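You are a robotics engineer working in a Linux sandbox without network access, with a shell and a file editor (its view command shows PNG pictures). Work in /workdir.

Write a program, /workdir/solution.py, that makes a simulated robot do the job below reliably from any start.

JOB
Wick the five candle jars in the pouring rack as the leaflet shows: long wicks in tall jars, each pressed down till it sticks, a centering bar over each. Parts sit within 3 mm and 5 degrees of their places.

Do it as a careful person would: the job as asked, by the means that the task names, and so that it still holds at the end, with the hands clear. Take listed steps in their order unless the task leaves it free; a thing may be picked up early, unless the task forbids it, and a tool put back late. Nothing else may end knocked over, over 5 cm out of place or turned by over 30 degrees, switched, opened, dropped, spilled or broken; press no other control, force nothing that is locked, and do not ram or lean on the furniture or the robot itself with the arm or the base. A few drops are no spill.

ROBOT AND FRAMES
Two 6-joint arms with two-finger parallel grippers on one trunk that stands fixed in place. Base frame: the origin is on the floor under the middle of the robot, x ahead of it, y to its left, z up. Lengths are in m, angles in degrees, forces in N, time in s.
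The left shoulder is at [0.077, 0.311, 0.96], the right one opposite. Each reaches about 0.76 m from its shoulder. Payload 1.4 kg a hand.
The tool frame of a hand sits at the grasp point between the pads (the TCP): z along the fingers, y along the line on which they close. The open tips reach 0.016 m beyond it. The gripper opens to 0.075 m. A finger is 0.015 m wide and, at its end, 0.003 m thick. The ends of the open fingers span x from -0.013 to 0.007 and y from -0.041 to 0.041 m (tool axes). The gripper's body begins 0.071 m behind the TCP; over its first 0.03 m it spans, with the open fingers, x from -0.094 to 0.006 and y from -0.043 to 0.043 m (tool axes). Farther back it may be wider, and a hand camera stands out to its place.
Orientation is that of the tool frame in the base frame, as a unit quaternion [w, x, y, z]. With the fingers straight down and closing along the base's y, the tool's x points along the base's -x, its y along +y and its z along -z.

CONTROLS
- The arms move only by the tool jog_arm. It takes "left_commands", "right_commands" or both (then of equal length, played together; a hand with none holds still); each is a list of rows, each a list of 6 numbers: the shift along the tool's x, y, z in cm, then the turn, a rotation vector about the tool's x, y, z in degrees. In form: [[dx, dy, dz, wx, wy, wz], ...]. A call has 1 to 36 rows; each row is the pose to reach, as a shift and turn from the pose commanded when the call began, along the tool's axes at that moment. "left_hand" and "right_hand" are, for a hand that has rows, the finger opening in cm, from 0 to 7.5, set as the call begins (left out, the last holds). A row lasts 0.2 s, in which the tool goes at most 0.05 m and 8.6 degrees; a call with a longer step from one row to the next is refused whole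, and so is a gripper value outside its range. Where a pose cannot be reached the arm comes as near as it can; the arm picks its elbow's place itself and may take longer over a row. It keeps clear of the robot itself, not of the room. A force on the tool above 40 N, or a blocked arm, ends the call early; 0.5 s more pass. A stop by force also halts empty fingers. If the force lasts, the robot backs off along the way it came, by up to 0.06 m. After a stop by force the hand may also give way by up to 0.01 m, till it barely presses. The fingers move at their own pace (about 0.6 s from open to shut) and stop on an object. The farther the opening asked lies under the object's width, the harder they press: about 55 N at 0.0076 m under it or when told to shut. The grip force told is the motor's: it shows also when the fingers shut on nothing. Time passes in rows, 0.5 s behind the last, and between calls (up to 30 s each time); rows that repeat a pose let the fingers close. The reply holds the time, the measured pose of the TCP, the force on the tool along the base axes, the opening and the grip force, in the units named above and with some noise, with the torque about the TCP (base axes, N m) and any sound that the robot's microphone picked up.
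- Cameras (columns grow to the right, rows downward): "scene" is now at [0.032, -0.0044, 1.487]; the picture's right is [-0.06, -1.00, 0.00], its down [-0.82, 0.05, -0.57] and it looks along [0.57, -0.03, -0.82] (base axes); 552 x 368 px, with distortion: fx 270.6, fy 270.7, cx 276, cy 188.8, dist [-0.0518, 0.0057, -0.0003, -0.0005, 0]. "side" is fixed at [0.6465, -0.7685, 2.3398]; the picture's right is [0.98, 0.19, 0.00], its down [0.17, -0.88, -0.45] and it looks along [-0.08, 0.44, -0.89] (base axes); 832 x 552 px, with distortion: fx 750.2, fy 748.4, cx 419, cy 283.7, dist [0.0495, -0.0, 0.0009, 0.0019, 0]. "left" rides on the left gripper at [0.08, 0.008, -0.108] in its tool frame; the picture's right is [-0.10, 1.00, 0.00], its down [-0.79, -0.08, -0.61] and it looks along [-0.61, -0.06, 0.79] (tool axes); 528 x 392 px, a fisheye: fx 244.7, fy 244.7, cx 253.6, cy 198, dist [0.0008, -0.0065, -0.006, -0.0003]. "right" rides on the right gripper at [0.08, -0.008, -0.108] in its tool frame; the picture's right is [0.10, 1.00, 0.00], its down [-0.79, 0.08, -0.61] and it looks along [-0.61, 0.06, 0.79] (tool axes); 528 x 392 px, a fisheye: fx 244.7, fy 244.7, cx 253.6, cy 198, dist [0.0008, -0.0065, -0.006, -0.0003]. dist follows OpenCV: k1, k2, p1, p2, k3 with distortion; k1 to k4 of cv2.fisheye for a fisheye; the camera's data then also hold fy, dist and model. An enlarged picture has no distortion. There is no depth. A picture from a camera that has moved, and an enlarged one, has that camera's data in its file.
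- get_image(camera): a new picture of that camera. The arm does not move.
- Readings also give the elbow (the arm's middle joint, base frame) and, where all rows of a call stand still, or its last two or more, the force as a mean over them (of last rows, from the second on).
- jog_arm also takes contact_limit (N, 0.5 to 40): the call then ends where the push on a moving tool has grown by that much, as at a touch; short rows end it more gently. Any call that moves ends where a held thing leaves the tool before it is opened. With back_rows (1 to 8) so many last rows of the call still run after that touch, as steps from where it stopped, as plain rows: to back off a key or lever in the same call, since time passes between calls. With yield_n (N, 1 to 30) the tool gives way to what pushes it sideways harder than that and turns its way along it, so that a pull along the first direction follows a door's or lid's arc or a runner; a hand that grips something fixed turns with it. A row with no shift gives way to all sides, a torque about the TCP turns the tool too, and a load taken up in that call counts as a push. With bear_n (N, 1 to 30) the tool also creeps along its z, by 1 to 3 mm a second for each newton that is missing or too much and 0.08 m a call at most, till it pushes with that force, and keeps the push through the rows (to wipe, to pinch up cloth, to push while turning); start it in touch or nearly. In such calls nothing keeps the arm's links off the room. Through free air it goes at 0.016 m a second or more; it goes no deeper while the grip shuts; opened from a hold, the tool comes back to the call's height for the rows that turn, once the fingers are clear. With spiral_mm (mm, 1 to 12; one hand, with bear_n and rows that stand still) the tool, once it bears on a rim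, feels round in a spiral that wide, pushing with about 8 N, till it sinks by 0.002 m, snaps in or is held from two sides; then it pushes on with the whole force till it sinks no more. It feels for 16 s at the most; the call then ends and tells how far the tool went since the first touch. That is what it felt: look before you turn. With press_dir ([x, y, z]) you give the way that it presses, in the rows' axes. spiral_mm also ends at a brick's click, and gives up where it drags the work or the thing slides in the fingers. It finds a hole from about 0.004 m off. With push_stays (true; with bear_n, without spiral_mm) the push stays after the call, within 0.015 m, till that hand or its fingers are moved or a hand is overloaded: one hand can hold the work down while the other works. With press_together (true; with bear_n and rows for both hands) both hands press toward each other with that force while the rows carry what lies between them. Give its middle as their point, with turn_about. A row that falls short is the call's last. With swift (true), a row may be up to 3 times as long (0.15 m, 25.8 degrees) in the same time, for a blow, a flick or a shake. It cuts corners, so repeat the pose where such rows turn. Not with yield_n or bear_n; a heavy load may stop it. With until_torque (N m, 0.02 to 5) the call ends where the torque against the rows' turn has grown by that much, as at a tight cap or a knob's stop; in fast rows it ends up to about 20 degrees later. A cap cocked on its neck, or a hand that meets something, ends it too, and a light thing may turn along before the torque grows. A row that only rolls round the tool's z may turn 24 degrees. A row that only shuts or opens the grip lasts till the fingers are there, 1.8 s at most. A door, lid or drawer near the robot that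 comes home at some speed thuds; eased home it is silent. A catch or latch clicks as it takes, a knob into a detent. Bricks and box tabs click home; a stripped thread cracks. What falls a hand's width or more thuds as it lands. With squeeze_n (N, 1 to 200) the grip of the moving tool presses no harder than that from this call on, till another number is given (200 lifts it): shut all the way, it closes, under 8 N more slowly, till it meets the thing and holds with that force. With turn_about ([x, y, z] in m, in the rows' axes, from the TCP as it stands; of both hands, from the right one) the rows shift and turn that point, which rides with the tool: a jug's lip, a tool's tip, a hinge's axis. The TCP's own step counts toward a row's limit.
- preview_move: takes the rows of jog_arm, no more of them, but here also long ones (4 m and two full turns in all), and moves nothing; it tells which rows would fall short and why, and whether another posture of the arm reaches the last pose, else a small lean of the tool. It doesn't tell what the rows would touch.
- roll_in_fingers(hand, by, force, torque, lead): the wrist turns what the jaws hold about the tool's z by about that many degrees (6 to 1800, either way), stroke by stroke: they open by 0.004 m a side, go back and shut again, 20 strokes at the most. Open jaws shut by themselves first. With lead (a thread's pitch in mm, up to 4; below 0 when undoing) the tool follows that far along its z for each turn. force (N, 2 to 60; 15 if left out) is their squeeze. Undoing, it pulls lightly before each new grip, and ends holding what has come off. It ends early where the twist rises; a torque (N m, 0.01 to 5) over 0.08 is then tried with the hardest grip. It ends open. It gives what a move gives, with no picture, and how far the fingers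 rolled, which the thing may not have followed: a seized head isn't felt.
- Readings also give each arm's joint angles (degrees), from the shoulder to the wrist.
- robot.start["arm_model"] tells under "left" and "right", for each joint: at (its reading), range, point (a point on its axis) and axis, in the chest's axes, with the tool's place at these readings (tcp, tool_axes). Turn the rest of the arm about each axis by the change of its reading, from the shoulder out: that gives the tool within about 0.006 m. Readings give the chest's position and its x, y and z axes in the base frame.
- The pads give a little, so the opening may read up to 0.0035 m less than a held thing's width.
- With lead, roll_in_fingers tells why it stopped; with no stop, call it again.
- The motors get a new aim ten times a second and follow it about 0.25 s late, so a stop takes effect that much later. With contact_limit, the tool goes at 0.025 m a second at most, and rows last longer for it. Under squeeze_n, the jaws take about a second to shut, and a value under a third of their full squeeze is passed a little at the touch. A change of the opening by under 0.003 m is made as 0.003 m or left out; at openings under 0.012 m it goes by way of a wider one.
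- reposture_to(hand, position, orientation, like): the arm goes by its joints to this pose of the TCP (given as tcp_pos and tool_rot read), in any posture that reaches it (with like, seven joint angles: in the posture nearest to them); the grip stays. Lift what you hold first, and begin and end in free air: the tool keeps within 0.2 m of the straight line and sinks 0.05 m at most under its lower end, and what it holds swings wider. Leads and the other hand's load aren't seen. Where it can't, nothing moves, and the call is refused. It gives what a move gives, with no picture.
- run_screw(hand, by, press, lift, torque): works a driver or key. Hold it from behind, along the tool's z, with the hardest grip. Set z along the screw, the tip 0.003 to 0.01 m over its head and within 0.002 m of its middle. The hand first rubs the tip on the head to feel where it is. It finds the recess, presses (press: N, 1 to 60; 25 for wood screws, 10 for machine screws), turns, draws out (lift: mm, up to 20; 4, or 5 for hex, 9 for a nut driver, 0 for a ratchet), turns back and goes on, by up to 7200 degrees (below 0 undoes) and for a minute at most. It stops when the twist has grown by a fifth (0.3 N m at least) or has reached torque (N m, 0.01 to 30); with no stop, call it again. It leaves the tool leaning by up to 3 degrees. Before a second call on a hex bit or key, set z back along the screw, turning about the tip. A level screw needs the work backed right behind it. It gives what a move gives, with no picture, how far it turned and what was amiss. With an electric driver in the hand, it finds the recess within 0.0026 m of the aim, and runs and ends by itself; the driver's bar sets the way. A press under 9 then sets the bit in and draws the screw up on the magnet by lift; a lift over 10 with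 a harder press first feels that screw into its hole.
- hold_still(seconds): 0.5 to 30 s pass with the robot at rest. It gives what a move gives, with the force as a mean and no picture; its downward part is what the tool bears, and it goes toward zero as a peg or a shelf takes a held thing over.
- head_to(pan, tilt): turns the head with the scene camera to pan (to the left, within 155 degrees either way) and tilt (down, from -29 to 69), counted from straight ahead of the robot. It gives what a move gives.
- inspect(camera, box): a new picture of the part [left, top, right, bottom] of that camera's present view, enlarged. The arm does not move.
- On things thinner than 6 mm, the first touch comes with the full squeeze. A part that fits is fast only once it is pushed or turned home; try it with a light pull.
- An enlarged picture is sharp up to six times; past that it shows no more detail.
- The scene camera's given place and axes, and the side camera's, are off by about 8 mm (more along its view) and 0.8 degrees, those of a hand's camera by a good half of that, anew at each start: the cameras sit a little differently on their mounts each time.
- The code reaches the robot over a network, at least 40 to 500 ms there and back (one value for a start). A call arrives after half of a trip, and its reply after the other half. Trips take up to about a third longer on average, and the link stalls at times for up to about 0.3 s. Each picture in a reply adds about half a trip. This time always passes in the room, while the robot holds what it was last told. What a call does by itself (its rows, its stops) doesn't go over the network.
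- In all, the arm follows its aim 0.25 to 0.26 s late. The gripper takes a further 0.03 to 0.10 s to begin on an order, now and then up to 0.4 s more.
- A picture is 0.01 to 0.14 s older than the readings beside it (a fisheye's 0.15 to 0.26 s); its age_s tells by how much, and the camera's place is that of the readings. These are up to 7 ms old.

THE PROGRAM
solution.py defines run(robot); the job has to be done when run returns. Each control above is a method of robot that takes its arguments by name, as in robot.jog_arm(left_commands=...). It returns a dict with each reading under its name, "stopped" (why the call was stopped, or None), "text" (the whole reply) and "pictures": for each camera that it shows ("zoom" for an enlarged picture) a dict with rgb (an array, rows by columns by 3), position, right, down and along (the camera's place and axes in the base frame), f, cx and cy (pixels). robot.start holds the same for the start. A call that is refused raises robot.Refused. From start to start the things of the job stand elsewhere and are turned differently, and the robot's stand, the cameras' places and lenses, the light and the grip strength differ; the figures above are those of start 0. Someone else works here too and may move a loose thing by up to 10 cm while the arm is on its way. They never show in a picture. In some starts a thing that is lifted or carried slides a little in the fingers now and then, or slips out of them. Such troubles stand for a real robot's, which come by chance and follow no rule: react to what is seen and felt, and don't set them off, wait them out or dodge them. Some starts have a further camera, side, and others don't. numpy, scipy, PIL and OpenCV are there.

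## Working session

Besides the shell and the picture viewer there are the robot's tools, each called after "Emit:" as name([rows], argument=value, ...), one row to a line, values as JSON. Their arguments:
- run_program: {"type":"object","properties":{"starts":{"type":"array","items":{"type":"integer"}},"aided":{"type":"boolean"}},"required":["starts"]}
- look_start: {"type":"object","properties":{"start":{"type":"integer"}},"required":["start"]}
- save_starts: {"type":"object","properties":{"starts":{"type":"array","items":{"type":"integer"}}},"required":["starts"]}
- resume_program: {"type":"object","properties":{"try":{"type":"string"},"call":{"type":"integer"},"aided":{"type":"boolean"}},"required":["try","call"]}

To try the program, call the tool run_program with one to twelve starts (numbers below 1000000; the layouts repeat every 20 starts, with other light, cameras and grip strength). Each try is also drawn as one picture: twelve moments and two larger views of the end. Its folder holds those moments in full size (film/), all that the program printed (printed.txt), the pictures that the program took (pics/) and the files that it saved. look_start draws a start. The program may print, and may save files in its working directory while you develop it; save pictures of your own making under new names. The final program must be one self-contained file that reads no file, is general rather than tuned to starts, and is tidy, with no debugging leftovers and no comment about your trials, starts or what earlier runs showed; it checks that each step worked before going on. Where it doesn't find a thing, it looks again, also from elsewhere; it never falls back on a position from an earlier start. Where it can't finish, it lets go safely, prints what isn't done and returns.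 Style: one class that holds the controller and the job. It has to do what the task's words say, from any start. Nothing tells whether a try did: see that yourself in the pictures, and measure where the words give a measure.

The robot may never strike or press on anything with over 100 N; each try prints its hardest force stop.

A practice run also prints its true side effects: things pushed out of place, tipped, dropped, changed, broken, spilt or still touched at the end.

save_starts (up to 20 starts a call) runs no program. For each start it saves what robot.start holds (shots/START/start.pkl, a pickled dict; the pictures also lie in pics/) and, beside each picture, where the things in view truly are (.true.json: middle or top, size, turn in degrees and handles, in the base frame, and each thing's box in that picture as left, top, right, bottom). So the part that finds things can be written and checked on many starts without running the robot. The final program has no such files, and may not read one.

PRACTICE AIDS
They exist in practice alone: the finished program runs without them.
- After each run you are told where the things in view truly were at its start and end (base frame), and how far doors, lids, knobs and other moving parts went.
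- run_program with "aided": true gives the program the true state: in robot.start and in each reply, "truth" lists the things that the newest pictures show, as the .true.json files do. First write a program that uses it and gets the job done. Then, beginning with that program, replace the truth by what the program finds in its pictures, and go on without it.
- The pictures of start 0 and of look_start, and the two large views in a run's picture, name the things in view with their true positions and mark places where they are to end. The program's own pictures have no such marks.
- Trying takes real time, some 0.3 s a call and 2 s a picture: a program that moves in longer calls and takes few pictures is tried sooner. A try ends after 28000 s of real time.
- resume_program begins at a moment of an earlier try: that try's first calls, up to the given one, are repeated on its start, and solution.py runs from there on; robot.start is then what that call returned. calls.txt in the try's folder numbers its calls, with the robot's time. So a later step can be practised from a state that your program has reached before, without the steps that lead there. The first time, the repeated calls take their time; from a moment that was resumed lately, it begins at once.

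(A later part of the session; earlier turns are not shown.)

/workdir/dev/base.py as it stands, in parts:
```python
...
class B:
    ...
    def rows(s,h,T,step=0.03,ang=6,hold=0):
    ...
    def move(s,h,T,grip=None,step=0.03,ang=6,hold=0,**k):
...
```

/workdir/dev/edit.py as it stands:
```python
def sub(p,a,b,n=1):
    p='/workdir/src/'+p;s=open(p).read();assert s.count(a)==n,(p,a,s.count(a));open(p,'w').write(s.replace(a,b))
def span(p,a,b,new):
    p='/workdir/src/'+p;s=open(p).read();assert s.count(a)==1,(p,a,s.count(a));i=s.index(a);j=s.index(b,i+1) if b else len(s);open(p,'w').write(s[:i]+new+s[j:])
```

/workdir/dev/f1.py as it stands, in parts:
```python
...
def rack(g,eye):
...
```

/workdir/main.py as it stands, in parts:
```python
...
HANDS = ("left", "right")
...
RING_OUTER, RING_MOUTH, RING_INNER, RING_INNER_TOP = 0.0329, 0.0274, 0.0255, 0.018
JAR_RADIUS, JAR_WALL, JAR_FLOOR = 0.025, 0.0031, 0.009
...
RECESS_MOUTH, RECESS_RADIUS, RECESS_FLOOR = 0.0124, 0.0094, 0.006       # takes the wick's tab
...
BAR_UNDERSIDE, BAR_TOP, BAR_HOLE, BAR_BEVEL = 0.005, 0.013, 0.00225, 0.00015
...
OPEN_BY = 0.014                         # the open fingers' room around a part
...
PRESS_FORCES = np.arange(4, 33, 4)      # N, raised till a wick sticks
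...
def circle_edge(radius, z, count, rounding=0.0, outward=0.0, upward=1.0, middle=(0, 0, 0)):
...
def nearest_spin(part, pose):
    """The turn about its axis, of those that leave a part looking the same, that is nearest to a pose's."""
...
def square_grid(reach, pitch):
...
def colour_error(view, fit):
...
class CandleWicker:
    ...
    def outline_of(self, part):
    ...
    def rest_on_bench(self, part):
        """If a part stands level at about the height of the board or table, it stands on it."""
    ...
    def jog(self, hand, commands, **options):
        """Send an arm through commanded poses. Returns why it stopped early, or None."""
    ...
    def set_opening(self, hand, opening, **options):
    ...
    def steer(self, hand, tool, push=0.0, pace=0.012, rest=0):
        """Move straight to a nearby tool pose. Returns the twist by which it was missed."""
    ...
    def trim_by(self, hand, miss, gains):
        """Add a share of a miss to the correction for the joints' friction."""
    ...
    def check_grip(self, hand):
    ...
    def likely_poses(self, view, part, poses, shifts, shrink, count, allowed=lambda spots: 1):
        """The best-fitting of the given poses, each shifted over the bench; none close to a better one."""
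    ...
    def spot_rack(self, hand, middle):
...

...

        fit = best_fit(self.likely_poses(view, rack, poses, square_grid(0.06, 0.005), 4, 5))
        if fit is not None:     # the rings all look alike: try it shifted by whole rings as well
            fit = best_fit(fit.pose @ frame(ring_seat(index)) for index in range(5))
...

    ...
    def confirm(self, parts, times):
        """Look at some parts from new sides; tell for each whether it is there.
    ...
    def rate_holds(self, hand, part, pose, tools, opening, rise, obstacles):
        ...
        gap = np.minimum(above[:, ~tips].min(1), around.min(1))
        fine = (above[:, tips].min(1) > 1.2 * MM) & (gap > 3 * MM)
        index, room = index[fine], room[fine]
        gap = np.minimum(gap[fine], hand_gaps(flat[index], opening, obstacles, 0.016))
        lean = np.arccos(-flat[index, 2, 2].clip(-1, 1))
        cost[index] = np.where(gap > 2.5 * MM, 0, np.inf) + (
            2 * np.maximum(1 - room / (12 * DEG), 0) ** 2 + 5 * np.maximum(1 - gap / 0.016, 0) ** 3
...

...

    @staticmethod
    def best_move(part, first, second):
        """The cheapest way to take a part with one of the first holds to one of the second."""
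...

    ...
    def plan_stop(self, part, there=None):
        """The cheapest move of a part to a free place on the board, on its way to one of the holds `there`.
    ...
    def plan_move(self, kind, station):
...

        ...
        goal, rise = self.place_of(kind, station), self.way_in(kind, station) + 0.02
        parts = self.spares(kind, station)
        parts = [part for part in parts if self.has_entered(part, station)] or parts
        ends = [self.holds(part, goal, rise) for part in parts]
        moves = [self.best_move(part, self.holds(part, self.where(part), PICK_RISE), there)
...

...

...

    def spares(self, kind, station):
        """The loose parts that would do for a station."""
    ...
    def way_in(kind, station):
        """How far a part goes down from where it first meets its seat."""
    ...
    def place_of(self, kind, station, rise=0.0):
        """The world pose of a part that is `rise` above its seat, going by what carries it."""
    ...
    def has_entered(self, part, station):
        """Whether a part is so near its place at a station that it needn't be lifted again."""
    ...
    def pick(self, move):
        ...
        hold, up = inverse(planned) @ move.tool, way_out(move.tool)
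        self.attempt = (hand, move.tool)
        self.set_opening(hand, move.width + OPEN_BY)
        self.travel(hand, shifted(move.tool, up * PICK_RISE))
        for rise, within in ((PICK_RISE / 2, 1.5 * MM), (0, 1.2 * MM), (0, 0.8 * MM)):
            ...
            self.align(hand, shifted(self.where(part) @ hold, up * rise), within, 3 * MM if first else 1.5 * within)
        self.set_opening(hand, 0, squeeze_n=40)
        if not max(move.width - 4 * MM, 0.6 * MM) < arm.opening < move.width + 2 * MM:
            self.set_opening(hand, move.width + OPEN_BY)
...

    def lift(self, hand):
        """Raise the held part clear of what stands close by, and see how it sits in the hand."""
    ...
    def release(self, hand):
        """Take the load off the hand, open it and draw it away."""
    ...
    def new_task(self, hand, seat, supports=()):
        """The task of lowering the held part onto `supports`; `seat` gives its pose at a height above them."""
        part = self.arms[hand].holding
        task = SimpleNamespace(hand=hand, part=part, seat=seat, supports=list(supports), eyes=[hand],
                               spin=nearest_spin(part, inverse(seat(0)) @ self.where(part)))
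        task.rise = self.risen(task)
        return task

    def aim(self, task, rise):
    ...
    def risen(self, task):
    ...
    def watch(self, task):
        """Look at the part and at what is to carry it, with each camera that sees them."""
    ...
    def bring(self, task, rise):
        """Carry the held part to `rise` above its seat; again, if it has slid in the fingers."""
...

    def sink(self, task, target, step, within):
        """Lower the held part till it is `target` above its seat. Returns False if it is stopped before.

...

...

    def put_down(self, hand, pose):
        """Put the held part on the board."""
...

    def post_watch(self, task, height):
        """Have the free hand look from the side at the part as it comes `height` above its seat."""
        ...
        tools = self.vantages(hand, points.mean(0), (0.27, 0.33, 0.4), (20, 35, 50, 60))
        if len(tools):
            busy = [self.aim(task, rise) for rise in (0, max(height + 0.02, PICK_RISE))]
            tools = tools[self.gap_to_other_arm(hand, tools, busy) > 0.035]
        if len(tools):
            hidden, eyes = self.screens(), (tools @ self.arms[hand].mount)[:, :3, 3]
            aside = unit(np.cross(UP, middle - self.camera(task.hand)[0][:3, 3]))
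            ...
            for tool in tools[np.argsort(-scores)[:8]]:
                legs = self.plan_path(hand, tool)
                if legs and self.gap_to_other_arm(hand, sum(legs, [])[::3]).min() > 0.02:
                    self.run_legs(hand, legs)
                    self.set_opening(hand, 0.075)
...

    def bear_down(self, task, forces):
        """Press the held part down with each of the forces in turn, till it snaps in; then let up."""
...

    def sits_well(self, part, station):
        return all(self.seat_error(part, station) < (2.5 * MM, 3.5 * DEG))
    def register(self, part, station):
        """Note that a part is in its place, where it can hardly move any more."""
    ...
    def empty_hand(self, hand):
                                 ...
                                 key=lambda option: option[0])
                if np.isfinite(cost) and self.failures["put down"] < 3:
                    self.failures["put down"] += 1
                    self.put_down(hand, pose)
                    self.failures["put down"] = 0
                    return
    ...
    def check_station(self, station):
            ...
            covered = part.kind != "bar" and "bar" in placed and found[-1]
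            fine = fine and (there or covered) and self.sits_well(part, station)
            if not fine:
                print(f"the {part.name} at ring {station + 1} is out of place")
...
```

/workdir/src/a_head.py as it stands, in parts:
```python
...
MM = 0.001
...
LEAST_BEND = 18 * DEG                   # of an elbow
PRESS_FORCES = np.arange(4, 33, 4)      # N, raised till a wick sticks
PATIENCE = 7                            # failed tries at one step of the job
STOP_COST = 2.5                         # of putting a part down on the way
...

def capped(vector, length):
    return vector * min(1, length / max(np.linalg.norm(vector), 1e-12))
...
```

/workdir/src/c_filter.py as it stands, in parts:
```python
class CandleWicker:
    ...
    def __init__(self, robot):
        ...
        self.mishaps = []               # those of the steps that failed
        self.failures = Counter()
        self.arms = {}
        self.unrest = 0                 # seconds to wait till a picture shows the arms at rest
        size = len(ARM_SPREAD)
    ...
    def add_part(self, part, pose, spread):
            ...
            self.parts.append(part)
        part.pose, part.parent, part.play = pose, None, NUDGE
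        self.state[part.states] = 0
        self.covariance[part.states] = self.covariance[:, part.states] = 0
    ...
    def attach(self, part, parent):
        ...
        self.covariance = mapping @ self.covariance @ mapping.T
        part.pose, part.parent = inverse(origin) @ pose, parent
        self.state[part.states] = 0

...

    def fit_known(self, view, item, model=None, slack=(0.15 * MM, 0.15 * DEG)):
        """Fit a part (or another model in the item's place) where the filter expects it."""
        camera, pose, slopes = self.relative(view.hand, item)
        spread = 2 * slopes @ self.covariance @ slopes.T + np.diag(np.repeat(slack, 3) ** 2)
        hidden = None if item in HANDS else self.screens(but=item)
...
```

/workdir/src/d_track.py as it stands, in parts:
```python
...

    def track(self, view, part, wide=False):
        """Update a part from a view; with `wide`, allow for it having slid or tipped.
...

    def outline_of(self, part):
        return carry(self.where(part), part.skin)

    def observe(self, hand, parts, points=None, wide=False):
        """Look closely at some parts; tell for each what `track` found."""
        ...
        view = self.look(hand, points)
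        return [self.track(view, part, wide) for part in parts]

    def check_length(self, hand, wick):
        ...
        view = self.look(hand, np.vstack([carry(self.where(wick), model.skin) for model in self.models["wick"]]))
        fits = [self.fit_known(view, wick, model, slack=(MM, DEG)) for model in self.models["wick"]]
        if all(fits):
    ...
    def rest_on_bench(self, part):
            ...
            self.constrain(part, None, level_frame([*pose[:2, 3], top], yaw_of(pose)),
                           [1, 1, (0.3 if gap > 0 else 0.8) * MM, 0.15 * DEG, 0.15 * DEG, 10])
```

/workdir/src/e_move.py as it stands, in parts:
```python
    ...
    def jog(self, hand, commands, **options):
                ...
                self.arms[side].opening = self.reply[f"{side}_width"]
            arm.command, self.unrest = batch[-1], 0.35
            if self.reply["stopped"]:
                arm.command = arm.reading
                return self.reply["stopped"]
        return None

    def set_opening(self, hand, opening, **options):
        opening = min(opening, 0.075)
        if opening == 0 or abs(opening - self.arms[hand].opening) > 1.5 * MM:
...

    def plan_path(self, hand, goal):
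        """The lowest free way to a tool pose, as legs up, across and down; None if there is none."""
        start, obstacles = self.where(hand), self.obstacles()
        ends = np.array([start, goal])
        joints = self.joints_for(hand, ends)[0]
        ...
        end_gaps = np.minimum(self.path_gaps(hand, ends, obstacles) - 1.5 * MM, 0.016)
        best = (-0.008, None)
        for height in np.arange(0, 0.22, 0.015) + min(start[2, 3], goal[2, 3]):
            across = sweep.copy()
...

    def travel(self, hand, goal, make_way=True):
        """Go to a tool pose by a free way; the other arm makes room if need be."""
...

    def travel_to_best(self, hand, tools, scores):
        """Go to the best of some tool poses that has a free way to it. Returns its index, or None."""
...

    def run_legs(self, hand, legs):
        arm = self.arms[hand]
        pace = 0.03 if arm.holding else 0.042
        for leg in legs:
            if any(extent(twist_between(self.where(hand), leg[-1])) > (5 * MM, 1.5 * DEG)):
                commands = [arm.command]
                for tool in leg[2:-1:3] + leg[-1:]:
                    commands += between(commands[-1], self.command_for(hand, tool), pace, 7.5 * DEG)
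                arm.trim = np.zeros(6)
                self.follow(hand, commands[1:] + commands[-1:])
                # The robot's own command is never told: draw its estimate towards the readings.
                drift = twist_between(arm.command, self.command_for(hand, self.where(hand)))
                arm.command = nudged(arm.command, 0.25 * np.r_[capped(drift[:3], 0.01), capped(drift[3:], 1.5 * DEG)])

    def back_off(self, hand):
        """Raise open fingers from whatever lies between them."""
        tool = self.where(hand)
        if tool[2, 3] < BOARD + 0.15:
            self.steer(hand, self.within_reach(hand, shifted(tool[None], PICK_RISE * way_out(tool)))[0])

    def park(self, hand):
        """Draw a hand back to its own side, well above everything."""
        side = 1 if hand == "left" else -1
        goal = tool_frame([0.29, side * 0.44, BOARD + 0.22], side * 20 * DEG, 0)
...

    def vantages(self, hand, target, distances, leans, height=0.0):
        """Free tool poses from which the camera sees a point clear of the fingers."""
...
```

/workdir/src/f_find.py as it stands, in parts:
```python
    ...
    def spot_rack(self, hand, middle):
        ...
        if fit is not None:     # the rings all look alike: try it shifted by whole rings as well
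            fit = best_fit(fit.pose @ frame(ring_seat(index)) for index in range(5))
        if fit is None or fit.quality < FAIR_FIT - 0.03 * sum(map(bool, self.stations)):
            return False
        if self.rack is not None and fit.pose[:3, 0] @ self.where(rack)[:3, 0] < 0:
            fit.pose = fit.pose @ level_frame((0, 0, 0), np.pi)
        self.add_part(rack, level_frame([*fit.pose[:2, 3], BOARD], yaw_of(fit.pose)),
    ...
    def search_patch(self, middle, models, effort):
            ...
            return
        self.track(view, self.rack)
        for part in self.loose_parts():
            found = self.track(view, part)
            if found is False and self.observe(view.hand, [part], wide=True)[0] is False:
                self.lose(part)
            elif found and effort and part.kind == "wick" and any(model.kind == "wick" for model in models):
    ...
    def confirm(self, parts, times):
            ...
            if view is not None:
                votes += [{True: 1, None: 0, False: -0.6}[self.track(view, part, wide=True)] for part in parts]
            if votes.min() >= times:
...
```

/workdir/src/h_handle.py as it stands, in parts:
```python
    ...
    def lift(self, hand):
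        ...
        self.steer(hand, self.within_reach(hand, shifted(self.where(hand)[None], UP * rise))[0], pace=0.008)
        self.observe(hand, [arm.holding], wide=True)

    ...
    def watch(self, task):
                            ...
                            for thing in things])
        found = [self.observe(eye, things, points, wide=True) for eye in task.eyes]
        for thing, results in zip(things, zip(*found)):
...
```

```bash
cd /workdir && cat > /tmp/e1.py <<'EOF'
import sys;sys.path.insert(0,'/workdir/dev')
from edit import *
# ---- moving
sub('e_move.py','''            arm.command, self.unrest = batch[-1], 0.35
            if self.reply["stopped"]:
                arm.command = arm.reading
                return self.reply["stopped"]
''','''            arm.command, self.unrest = batch[-1], 0.35
            heard = self.reply["text"].partition("heard:")[2]
            self.sound = max((self.sound, "snap", "pop"), key=heard.rfind) if heard else self.sound
            if self.reply["stopped"]:
                for each in self.arms.values():
                    each.command = each.reading
                return self.reply["stopped"]
''')
sub('e_move.py','''            self.sound = max((self.sound, "snap", "pop"), key=heard.rfind) if heard else self.sound
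''','''            self.sounds += [sound for sound in (SNAP, POP) if sound in heard]
''')
sub('c_filter.py','''        self.failures = Counter()
''','''        self.failures = Counter()
        self.sounds = []                # heard during the present step
''')
sub('a_head.py','''PRESS_FORCES = np.arange(4, 33, 4)      # N, raised till a wick sticks
''','''PRESS_FORCES = (5, 10, 14, 17, 20, 23, 26, 29)      # N, raised till a wick sticks
GIVE = 0.33 * MM                        # per N: how far a pressing hand bends beyond what its motors tell
SNAP, POP = "snap", "pop"               # the sounds of a wick that sticks, and of one that comes off
# How a part is lowered into the mouth of its seat: how far, in what steps, and how exactly.
ENTRY = {"jar": (MM, 3 * MM, 0.8 * MM), "wick": (3 * MM, 4 * MM, 1.2 * MM), "bar": (5 * MM, 1.5 * MM, 0.6 * MM)}
''')
sub('e_move.py','''    def plan_path(self, hand, goal):
        """The lowest free way to a tool pose, as legs up, across and down; None if there is none."""
        start, obstacles = self.where(hand), self.obstacles()
''','''    def plan_path(self, hand, goal, start=None):
        """The lowest free way to a tool pose, as legs up, across and down; none if there is no way."""
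        start, obstacles = self.where(hand) if start is None else start, self.obstacles()
''')
sub('e_move.py','''        best = (-0.008, None)
''','''        best = (-0.008, [])
''')
span('e_move.py','''    def travel(self, hand, goal, make_way=True):''','''    def travel_to_best''','''    def way_home(self, hand, start=None):
        """The legs by which a hand gets back to its own side, well above everything."""
        side = 1 if hand == "left" else -1
        return self.plan_path(hand, tool_frame([0.29, side * 0.44, BOARD + 0.22], side * 20 * DEG, 0), start)

    def park(self, hand):
        """Take a hand home; the other one first, if it is in the way."""
        if self.gap_to_other_arm(hand, waypoints(self.way_home(hand), self.where(hand))).min() < 0.01:
            self.run_legs(OTHER[hand], self.way_home(OTHER[hand]))
        self.run_legs(hand, self.way_home(hand))

    def travel(self, hand, goal):
        """Go to a tool pose by a free way. The other arm is parked if that crosses its own way home."""
        other, legs = OTHER[hand], self.plan_path(hand, goal)
        theirs = waypoints(self.way_home(other), self.where(other))
        if legs and self.gap_to_other_arm(hand, waypoints(legs, shifted(goal, -UP * PICK_RISE)), theirs).min() < 0.02:
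            self.park(other)
            legs = self.plan_path(hand, goal)
        self.run_legs(hand, legs)

''')
span('e_move.py','''    def run_legs(self, hand, legs):''','''    def back_off''','''    def run_legs(self, hand, legs):
        arm = self.arms[hand]
        if not legs:
            raise RuntimeError(f"there is no free way for the {hand} hand")
        for leg in legs:
            if any(extent(twist_between(self.where(hand), leg[-1])) > (5 * MM, 1.5 * DEG)):
                self.recall_command(hand)
                commands = [arm.command]
                for tool in leg[2:-1:3] + leg[-1:]:
                    commands += between(commands[-1], self.command_for(hand, tool),
                                        0.03 if arm.holding else 0.042, 7.5 * DEG)
                arm.trim = np.zeros(6)
                self.follow(hand, commands[1:] + commands[-1:])
        self.recall_command(hand)

    def recall_command(self, hand):
        """The robot never tells its command; in free air, that is off the readings by friction alone."""
        arm = self.arms[hand]
        drift = twist_between(arm.command, self.command_for(hand, self.where(hand)))
        friction = np.r_[capped(drift[:3], 7 * MM), capped(drift[3:], 0.9 * DEG)]
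        arm.command = nudged(arm.command, drift - 0.8 * friction)

''')
span('e_move.py','''    def park(self, hand):
        """Draw a hand back''','''    def vantages''','')
sub('a_head.py','''def capped(vector, length):''','''def waypoints(legs, extra):
    """Some of the poses of a path, and one more."""
    return sum(legs, [])[::-3] + [extra]


def capped(vector, length):''')
# ---- tracking
span('d_track.py','''    def track(self, view, part, wide=False):''','''    def outline_of''','''    def track(self, view, part, slacks=(NUDGE, SLIDE)):
        """Update a part from a view, allowing for it having moved by each of `slacks` in turn.

        Returns True if it was found, False if it is missing, None if it is out of sight.
        """
        fit, moved = self.fit_known(view, part), part.play
        if fit is None or fit.share < {"rack": 0.06, "wick": 0.15}.get(part.kind, 0.25):
            return None
        freedom = np.array([1, 1, 0.1, 0.1, 0.1, 1]) if part.flat else 1
        for slack in slacks:
            if fit.quality < (SURE_FIT if slack is NUDGE else 0.65) or fit.strain > 15:
                wider = self.fit_known(view, part, slack=np.repeat(slack, 3) * freedom)
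                if wider and wider.quality > fit.quality + 0.08 and wider.share > 0.7 * fit.share:
                    fit, moved = wider, part.play if slack is NUDGE else slack
        discoloured = part.parent is None and part.grips and colour_error(view, fit) > 0.15
        if fit.quality < (0.8 if discoloured else FAIR_FIT):
            return False
        self.loosen(part, np.repeat([0.03 * MM, 0.02 * DEG], 3) * freedom)
        states = self.arms[view.hand].states[PLAY]
        for share in (0.1, 0.25, 0.5, 1, 2):
            if self.surprise(view.hand, part, fit) > 25:
                if not slacks:
                    return False
                self.loosen(part, share * np.repeat(moved, 3) * freedom)
                self.covariance[states, states] += (2 * share * PLAY_SPREAD) ** 2 * (part.parent != view.hand)
        self.absorb(view.hand, part, fit)
        return True

''')
sub('d_track.py','''    def observe(self, hand, parts, points=None, wide=False):''','''    def observe(self, hand, parts, points=None):''')
sub('d_track.py','''[self.track(view, part, wide) for part in parts]''','''[self.track(view, part) for part in parts]''')
sub('d_track.py','''slack=(MM, DEG))''','''slack=np.repeat([MM, DEG], 3))''')
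sub('d_track.py','''                           [1, 1, (0.3 if gap > 0 else 0.8) * MM, 0.15 * DEG, 0.15 * DEG, 10])
''','''                           [1, 1, (0.3 if gap > 0 else 0.8) * MM, 0.15 * DEG, 0.15 * DEG, 10])
            part.flat = gap > 0.035
''')
sub('c_filter.py','''    def fit_known(self, view, item, model=None, slack=(0.15 * MM, 0.15 * DEG)):''','''    def fit_known(self, view, item, model=None, slack=np.repeat([0.15 * MM, 0.15 * DEG], 3)):''')
sub('c_filter.py','''np.diag(np.repeat(slack, 3) ** 2)''','''np.diag(slack ** 2)''')
sub('c_filter.py','''        part.pose, part.parent, part.play = pose, None, NUDGE
''','''        part.pose, part.parent, part.play, part.flat = pose, None, NUDGE, not part.grips
''')
sub('c_filter.py','''        part.pose, part.parent = inverse(origin) @ pose, parent
''','''        part.pose, part.parent, part.flat = inverse(origin) @ pose, parent, False
''')
sub('f_find.py','''        self.track(view, self.rack)
        for part in self.loose_parts():
            found = self.track(view, part)
            if found is False and self.observe(view.hand, [part], wide=True)[0] is False:
''','''        self.track(view, self.rack, ())
        for part in self.loose_parts():
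            found = self.track(view, part, ())
            if found is False and self.observe(view.hand, [part])[0] is False:
''')
sub('f_find.py','''self.track(view, part, wide=True)''','''self.track(view, part)''')
sub('h_handle.py','''self.track(view, part, wide=True)''','''self.track(view, part)''')
sub('h_handle.py','''self.observe(hand, [arm.holding], wide=True)''','''self.observe(hand, [arm.holding])''')
sub('h_handle.py','''self.observe(eye, things, points, wide=True)''','''self.observe(eye, things, points)''')
sub('f_find.py','''            fit = best_fit(fit.pose @ frame(ring_seat(index)) for index in range(5))
''','''            fit = best_fit(fit.pose @ frame(ring_seat(index)) for index in range(5))
        if fit is not None:
            view = self.look(hand, carry(fit.pose, rack.skin))
            fit = best_fit(fit.pose @ frame(UP * height) for height in (-0.01, 0, 0.01))
''')
EOF
python3 /tmp/e1.py; sed -n 1,40p runs/014_start0/out.txt | cut -c1-170
```

```text
  CALIBRATE_CAMERA left [0s t0]
    jog left n1 {'left_hand': 4.0} t1 at (264.2 466.8 966.4) lag (-0.1 0.0 0.0) (0.0 0.0 0.0) F (0.0 0.3 0.9) w 0.04 
    view 1 left f795 grain 0.015 call 2
    fingers q0.94
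    jog left n1 {'left_hand': 7.5} t3 at (264.2 466.8 966.4) lag (-0.1 0.0 0.0) (0.0 0.0 0.0) F (0.2 -0.3 -0.5) w 0.075 
    view 2 left f500 grain 0.019 call 4
    fingers q0.83
  -> calibrate_camera True
  CALIBRATE_CAMERA right [5s t3]
    jog right n1 {'right_hand': 4.0} t5 at (310.8 -128.4 967.2) lag (0.2 0.1 0.0) (0.0 0.0 0.0) F (0.0 0.2 0.3) w 0.04 
    view 3 right f786 grain 0.014 call 6
    fingers q0.95
    jog right n1 {'right_hand': 7.5} t7 at (310.8 -128.4 967.2) lag (0.2 0.1 0.0) (0.0 0.0 0.0) F (1.2 0.0 -0.5) w 0.075 
    view 4 right f532 grain 0.016 call 8
    fingers q0.91
  -> calibrate_camera True
  PARK left [11s t7]
  TRAVEL left (290.0 440.0 970.0) head20 lean-0 side0 [11s t7]
    jog left n6  t9 at (288.9 440.1 970.2) lag (-1.1 0.1 0.2) (0.2 0.0 -0.2) F (-0.1 0.9 -0.5) w 0.075 
  SPOT_RACK right  [12s t9]
  TRAVEL right (323.5 7.9 1046.1) head-0 lean-30 side0 [12s t9]
    jog right n8  t12 at (322.7 6.2 1046.0) lag (-0.8 -1.7 -0.1) (0.0 0.2 -0.1) F (-1.0 -1.7 -1.3) w 0.075 
    view 5 right f123 grain 0.024 call 11
  look_over right (520.0 0.0 750.0) 
  -> spot_rack True (530.7 -78.3 750.0) t0.0 y64.1
  STUDY_RACK right 6 [26s t12]
  TRAVEL right (417.6 -269.5 942.3) head60 lean-35 side0 [26s t12]
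    jog right n20  t26 at (417.2 -268.5 941.8) lag (-0.4 1.1 -0.6) (-0.3 0.5 -0.1) F (1.2 1.1 1.2) w 0.075 
    view 6 right f621 grain 0.015 call 13
      rack: True q0.71/s9/v0.92 q0.70/s6/v0.92 d (21.0 -0.7 0.0) (-0.0 -0.0 4.2) now (551.7 -79.0 750.0) t0.0 y68.2
  TRAVEL right (430.7 -0.0 942.3) head-30 lean-35 side0 [39s t26]
    jog right n24  t34 at (431.0 -0.8 943.0) lag (0.3 -0.8 0.7) (0.2 0.0 0.1) F (-1.2 -2.0 -0.4) w 0.075 
    view 7 right f347 grain 0.012 call 15
      rack: True q0.69/s10/v1.00 q0.70/s1/v1.00 d (1.7 3.0 0.0) (0.0 0.1 -0.4) now (553.4 -76.0 750.0) t0.0 y67.8
  TRAVEL right (531.8 -186.4 928.2) head-90 lean10 side0 [45s t34]
    jog right n19  t39 at (533.0 -185.1 932.5) lag (0.8 1.3 3.8) (-0.1 -0.8 0.4) F (-0.7 0.7 0.6) w 0.075 
    view 8 right f449 grain 0.018 call 17
      rack: True q0.70/s7/v0.67 q0.71/s4/v0.67 d (-2.7 -2.4 -0.0) (0.0 0.0 -0.2) now (550.7 -78.4 750.0) t0.1 y67.6
  TRAVEL right (513.7 -66.2 928.2) head150 lean10 side0 [51s t39]
    jog right n37  t49 at (513.8 -67.7 925.4) lag (0.0 -1.2 -2.6) (0.1 0.5 -0.5) F (2.3 1.6 0.3) w 0.075 
```

```bash
cd /workdir && cat > /tmp/e2.py <<'EOF'
import sys;sys.path.insert(0,'/workdir/dev')
from edit import *
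sub('f_find.py','''        fit = best_fit(self.likely_poses(view, rack, poses, square_grid(0.06, 0.005), 4, 5))
''','''        shrink = int(np.clip(view.picture["f"] / 60, 2, 4))
        fit = best_fit(self.likely_poses(view, rack, poses, square_grid(0.06, 0.005), shrink, 5))
''')
sub('h_handle.py','''        self.attempt = (hand, move.tool)
        self.set_opening(hand, move.width + OPEN_BY)
''','''        self.attempt, self.sounds = (hand, move.tool), []
        self.set_opening(hand, move.width + OPEN_BY)
''')
sub('h_handle.py','''        self.set_opening(hand, 0, squeeze_n=40)
''','''        self.set_opening(hand, 0, squeeze_n=200 if part.kind == "wick" else 40)
''')
sub('h_handle.py','''        task = SimpleNamespace(hand=hand, part=part, seat=seat, supports=list(supports), eyes=[hand],
                               spin=nearest_spin(part, inverse(seat(0)) @ self.where(part)))
''','''        task = SimpleNamespace(hand=hand, part=part, seat=seat, supports=list(supports), eyes=[hand],
                               spin=nearest_spin(part, inverse(seat(0)) @ self.where(part)),
                               lags=[(np.inf, 7 * MM)])
''')
span('h_handle.py','''    def sink(self, task, target, step, within):''','''    def put_down''','''    def sink(self, task, target, step, within=None):
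        """Lower the held part till it is `target` above its seat. Returns False if it is stopped before.

        The soft arm moves evenly only one way, so it is never raised here, only steered sideways
        to `within` of the seat's axis. It is stopped when it trails its command by more than it
        did higher up.
        """
        while (risen := self.risen(task)) > target + 0.7 * MM:
            usual = max(lag for height, lag in task.lags if height > risen + 3 * MM)
            if risen - task.rise > usual + 4.5 * MM:
                return False
            task.lags.append((risen, risen - task.rise))
            task.rise -= np.clip(risen - target, 1.5 * MM, step)
            for _ in range(3):
                self.steer(task.hand, self.aim(task, task.rise), pace=0.005, rest=1)
                if within is None or self.risen(task) - task.rise > usual:
                    break
                miss = twist_between(self.where(task.part), task.seat(task.rise) @ task.spin)
                self.trim_by(task.hand, miss, [0.45, 0.45, 0, 0.3, 0.3, 0.3])
                if np.linalg.norm(miss[:2]) < within:
                    break
        return True

    def touch_down(self, task):
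        """Lower the held part till it rests."""
        self.sink(task, -0.015, 0.004)

    def note_slide(self, task, give=0.0):
        """A part can't be below its seat: what it seems to be, beyond `give`, it has slid in the fingers."""
        part, slid = task.part, max(-self.risen(task) - give, 0)
        part.pose = shifted(part.pose, slid * UP @ self.where(part.parent)[:3, :3])
        self.loosen(part, [0, 0, min(slid, 2 * MM), 0, 0, 0])
        return slid

''')
span('h_handle.py','''    def put_down(self, hand, pose):''','''    def post_watch''','''    def put_down(self, hand, pose, blind=False):
        """Put the held part on the board; `blind` if it isn't seen in the hand."""
        task = self.new_task(hand, lambda rise: shifted(pose, UP * rise))
        task.eyes = [] if blind else [hand]
        self.bring(task, 0.02 + 0.015 * blind)
        self.sink(task, 0.008, 0.006, 2 * MM)
        self.touch_down(task)
        self.note_slide(task, MM)
        self.release(hand)
        task.eyes = [hand]
        self.watch(task)
        self.rest_on_bench(task.part)

''')
sub('h_handle.py','''        if len(tools):
            busy = [self.aim(task, rise) for rise in (0, max(height + 0.02, PICK_RISE))]
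            tools = tools[self.gap_to_other_arm(hand, tools, busy) > 0.035]
''','''        busy = [self.aim(task, rise) for rise in (0, max(height + 0.02, PICK_RISE))]
        if len(tools):
            tools = tools[self.gap_to_other_arm(hand, tools, busy) > 0.035]
''')
sub('h_handle.py','''                legs = self.plan_path(hand, tool)
                if legs and self.gap_to_other_arm(hand, sum(legs, [])[::3]).min() > 0.02:
''','''                legs, back = self.plan_path(hand, tool), self.way_home(hand, tool)
                if legs and back and self.gap_to_other_arm(hand, waypoints(legs + back, tool), busy).min() > 0.02:
''')
span('h_handle.py','''    def bear_down(self, task, forces):''','''    def sits_well''','''    def bear_down(self, task, forces, wobble=0.0):
        """Bear on the held part with each of the forces, then circle by `wobble`. Tells if the arm was stopped."""
        hand, arm = task.hand, self.arms[task.hand]
        rows, task.rise = [arm.command], 0
        for force in forces:
            command = nudged(self.command_for(hand, self.aim(task, 0), force), arm.trim)
            rows += between(rows[-1], command, 0.008, 2 * DEG)
        if wobble:
            rows += [shifted(command, shift) for shift in circle_edge(wobble, 0, 10)[:, :3]]
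        stopped = self.jog(hand, rows[1:] + [command] * 2)
        self.check_grip(hand)
        return bool(stopped)

    def press_home(self, task):
        """Press the held wick ever harder, till it snaps in, slides in the fingers or stalls the arm."""
        for force in PRESS_FORCES:
            if self.sounds[-1:] == [SNAP]:
                break
            if self.bear_down(task, [force]):
                force = 0
                break
            if self.note_slide(task, 2.5 * MM + GIVE * force) > 3 * MM:
                break
        self.bear_down(task, np.linspace(0.6 * force, 0.5, 3))
        self.note_slide(task, MM)

    def sticks(self, task, station):
        """Pull lightly at the held wick, and tell whether its jar comes along."""
        hand, jar, tool = task.hand, self.stations[station]["jar"], self.aim(task, 0)
        for pull in np.arange(1, 12, 0.5):
            self.steer(hand, tool, -pull, rest=1)
            if self.risen(task) > 4 * MM:
                break
        self.loosen(jar, [0.7 * MM, 0.7 * MM, 4 * MM, DEG, DEG, 0])
        self.watch(task)
        task.rise = self.risen(task)
        stuck = self.where(jar)[2, 3] - self.place_of("jar", station)[2, 3] > task.rise / 2
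        self.touch_down(task)
        self.loosen(jar, [0.7 * MM, 0.7 * MM, 10 * MM, DEG, DEG, 0])
        self.register(jar, station)
        return stuck

    def seat_part(self, task, station, mouth, effort):
        """One try at lowering the held part into its seat, whose mouth is that high. Tells if it is home."""
        kind = task.part.kind
        below, step, within = ENTRY[kind]
        task.lags = [(np.inf, (7 + 2 * effort) * MM)]
        if self.sink(task, mouth + 0.007, 0.01, 1.5 * MM):
            self.watch(task)
            if self.sink(task, mouth - below, step, within) and kind != "wick":
                self.sink(task, BAR_UNDERSIDE + 2 * MM, 0.005, 2 * MM) if kind == "bar" else None
                self.touch_down(task)
        if kind == "wick" and self.risen(task) < 6 * MM:
            self.press_home(task)
            return self.sounds[-1:] == [SNAP] or self.sticks(task, station)
        if kind != "wick" and 1.2 * MM < self.risen(task) < {"jar": 0.016, "bar": 0.008}[kind]:
            self.bear_down(task, [3 + 1.5 * effort], (2 + effort) * MM)
            self.bear_down(task, [2])
        return self.risen(task) < 2 * MM

    def insert(self, hand, station):
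        """Put the held part in its place at a station."""
        part, placed = self.arms[hand].holding, self.stations[station]
        kind, depth = part.kind, self.way_in(part.kind, station)
        mouth = JAR_FLOOR - RECESS_FLOOR if kind == "wick" else depth      # where the way gets narrow
        task = self.new_task(hand, lambda rise: self.place_of(kind, station, rise), placed.values() or [self.rack])
        if not self.has_entered(part, station):
            self.lift(hand)
            self.doubted = station
            self.bring(task, depth + 0.018)
        self.doubted = station
        self.post_watch(task, depth)
        for effort in range(4):
            if self.seat_part(task, station, mouth, effort):
                break
            if kind == "bar" and self.risen(task) < depth / 2:
                mouth = BAR_UNDERSIDE       # it is on the wick: only its feet can still catch
            task.rise = max(mouth, self.risen(task)) + 0.018
            self.steer(hand, self.aim(task, task.rise), pace=0.006)
        else:
            raise RuntimeError(f"the {part.name} doesn't go into its place")
        self.note_slide(task, MM)
        self.release(hand)
        self.loosen(self.rack, [0.3 * MM, 0.3 * MM, 0, 0, 0, 0.1 * DEG])
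        self.watch(task)
        if not self.sits_well(part, station):
            self.confirm([*task.supports, part], 2)
        if not self.sits_well(part, station) or self.sounds[-1:] == [POP]:
            raise RuntimeError(f"the {part.name} doesn't sit well")
        self.register(part, station)
        self.doubted = None

''')
sub('h_handle.py','''            if self.sink(task, mouth - below, step, within) and kind != "wick":
                self.sink(task, BAR_UNDERSIDE + 2 * MM, 0.005, 2 * MM) if kind == "bar" else None
                self.touch_down(task)
''','''            if self.sink(task, mouth - below, step, within) and kind != "wick":
                self.sink(task, min(mouth - below, 0.007) if kind == "bar" else mouth, 0.005, 2 * MM)
                self.touch_down(task)
''')
# ---- planning
sub('g_plan.py','''        fine = (above[:, tips].min(1) > 1.2 * MM) & (gap > 3 * MM)
''','''        grace = 2 * MM * (part.parent in HANDS)     # a grip may have turned out a little unlike its plan
        fine = (above[:, tips].min(1) > 1.2 * MM - grace) & (gap > 3 * MM - grace)
''')
sub('g_plan.py','''np.where(gap > 2.5 * MM, 0, np.inf)''','''np.where(gap > 2.5 * MM - grace, 0, np.inf)''')
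sub('g_plan.py','''        parts = self.spares(kind, station)
        parts = [part for part in parts if self.has_entered(part, station)] or parts
''','''        parts, strays = self.spares(kind, station), self.strays(station)
        for stray in strays:
            if len(strays) == 1 and any(stray is part for part in parts):
                parts = strays
            elif np.isfinite((move := self.plan_stop(stray)).cost):
                return move
''')
sub('g_plan.py','''    @staticmethod
    def seat(kind, station):''','''    def strays(self, station):
        """The loose parts that lie in or on a station, the highest first."""
        middle = carry(self.where(self.rack), ring_seat(station))
        return sorted((part for part in self.loose_parts()
                       if np.linalg.norm((self.outline_of(part) - middle)[:, :2], axis=1).min() < RING_MOUTH),
                      key=lambda part: -self.outline_of(part)[:, 2].max())

    @staticmethod
    def seat(kind, station):''')
# ---- job
sub('i_job.py','''                if np.isfinite(cost) and self.failures["put down"] < 3:
                    self.failures["put down"] += 1
                    self.put_down(hand, pose)
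''','''                if np.isfinite(cost) and self.failures["put down"] < 4:
                    self.failures["put down"] += 1
                    self.put_down(hand, pose, blind=self.failures["put down"] > 2)
''')
sub('i_job.py','''            fine = fine and (there or covered) and self.sits_well(part, station)
''','''            loose = part.kind == "wick" and station == self.doubted and self.sounds[-1:] == [POP]
            fine = fine and (there or covered) and not loose and self.sits_well(part, station)
''')
EOF
python3 /tmp/e2.py; bash dev/mk.sh; python3 dev/names.py main.py
```

```text
(no output)
```

```bash
cd /workdir && ls && wc -l src/*.py main.py && ls dev runs | head -80
```

```text
dev
main.py
pics
runs
shots
solution.py
src
start0
v
   546 src/a_head.py
   148 src/b_vision.py
   312 src/c_filter.py
    70 src/d_track.py
   245 src/e_move.py
   297 src/f_find.py
   157 src/g_plan.py
   281 src/h_handle.py
   138 src/i_job.py
  2194 main.py
  4388 total
dev:
005_start1.pkl
005_start14.pkl
005_start9.pkl
base.py
cal.pkl
cmp.py
crops.py
dev_layouts.py
e1.py
e2.py
e3.py
ed.py
edit.py
f1.py
f2.py
f3.py
f4.py
f5.py
f6.py
fitc.py
g1.py
h1.py
h2.py
h3.py
h4.py
h5.py
kin.py
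lag2.py
lags.py
log.py
mk.sh
names.py
reach.py
res.sh
sheet.py
t1.py
t10.py
t11.py
t12.py
t13.py
t14.py
t15.py
t16.py
t17.py
t18.py
t2.py
t3.py
t4.py
t5.py
t6.py
t7.py
t8.py
t9.py
tiles.py
vw.py
vx.py
vz.py

runs:
002_start0
003_start0
004_start0
005_start1
005_start14
005_start9
006_start11
007_start11
007_start13
008_start11
008_start13
009_start11
009_start13
010_start0
010_start11
010_start13
011_start0
011_start11
012_start0
012_start10
```

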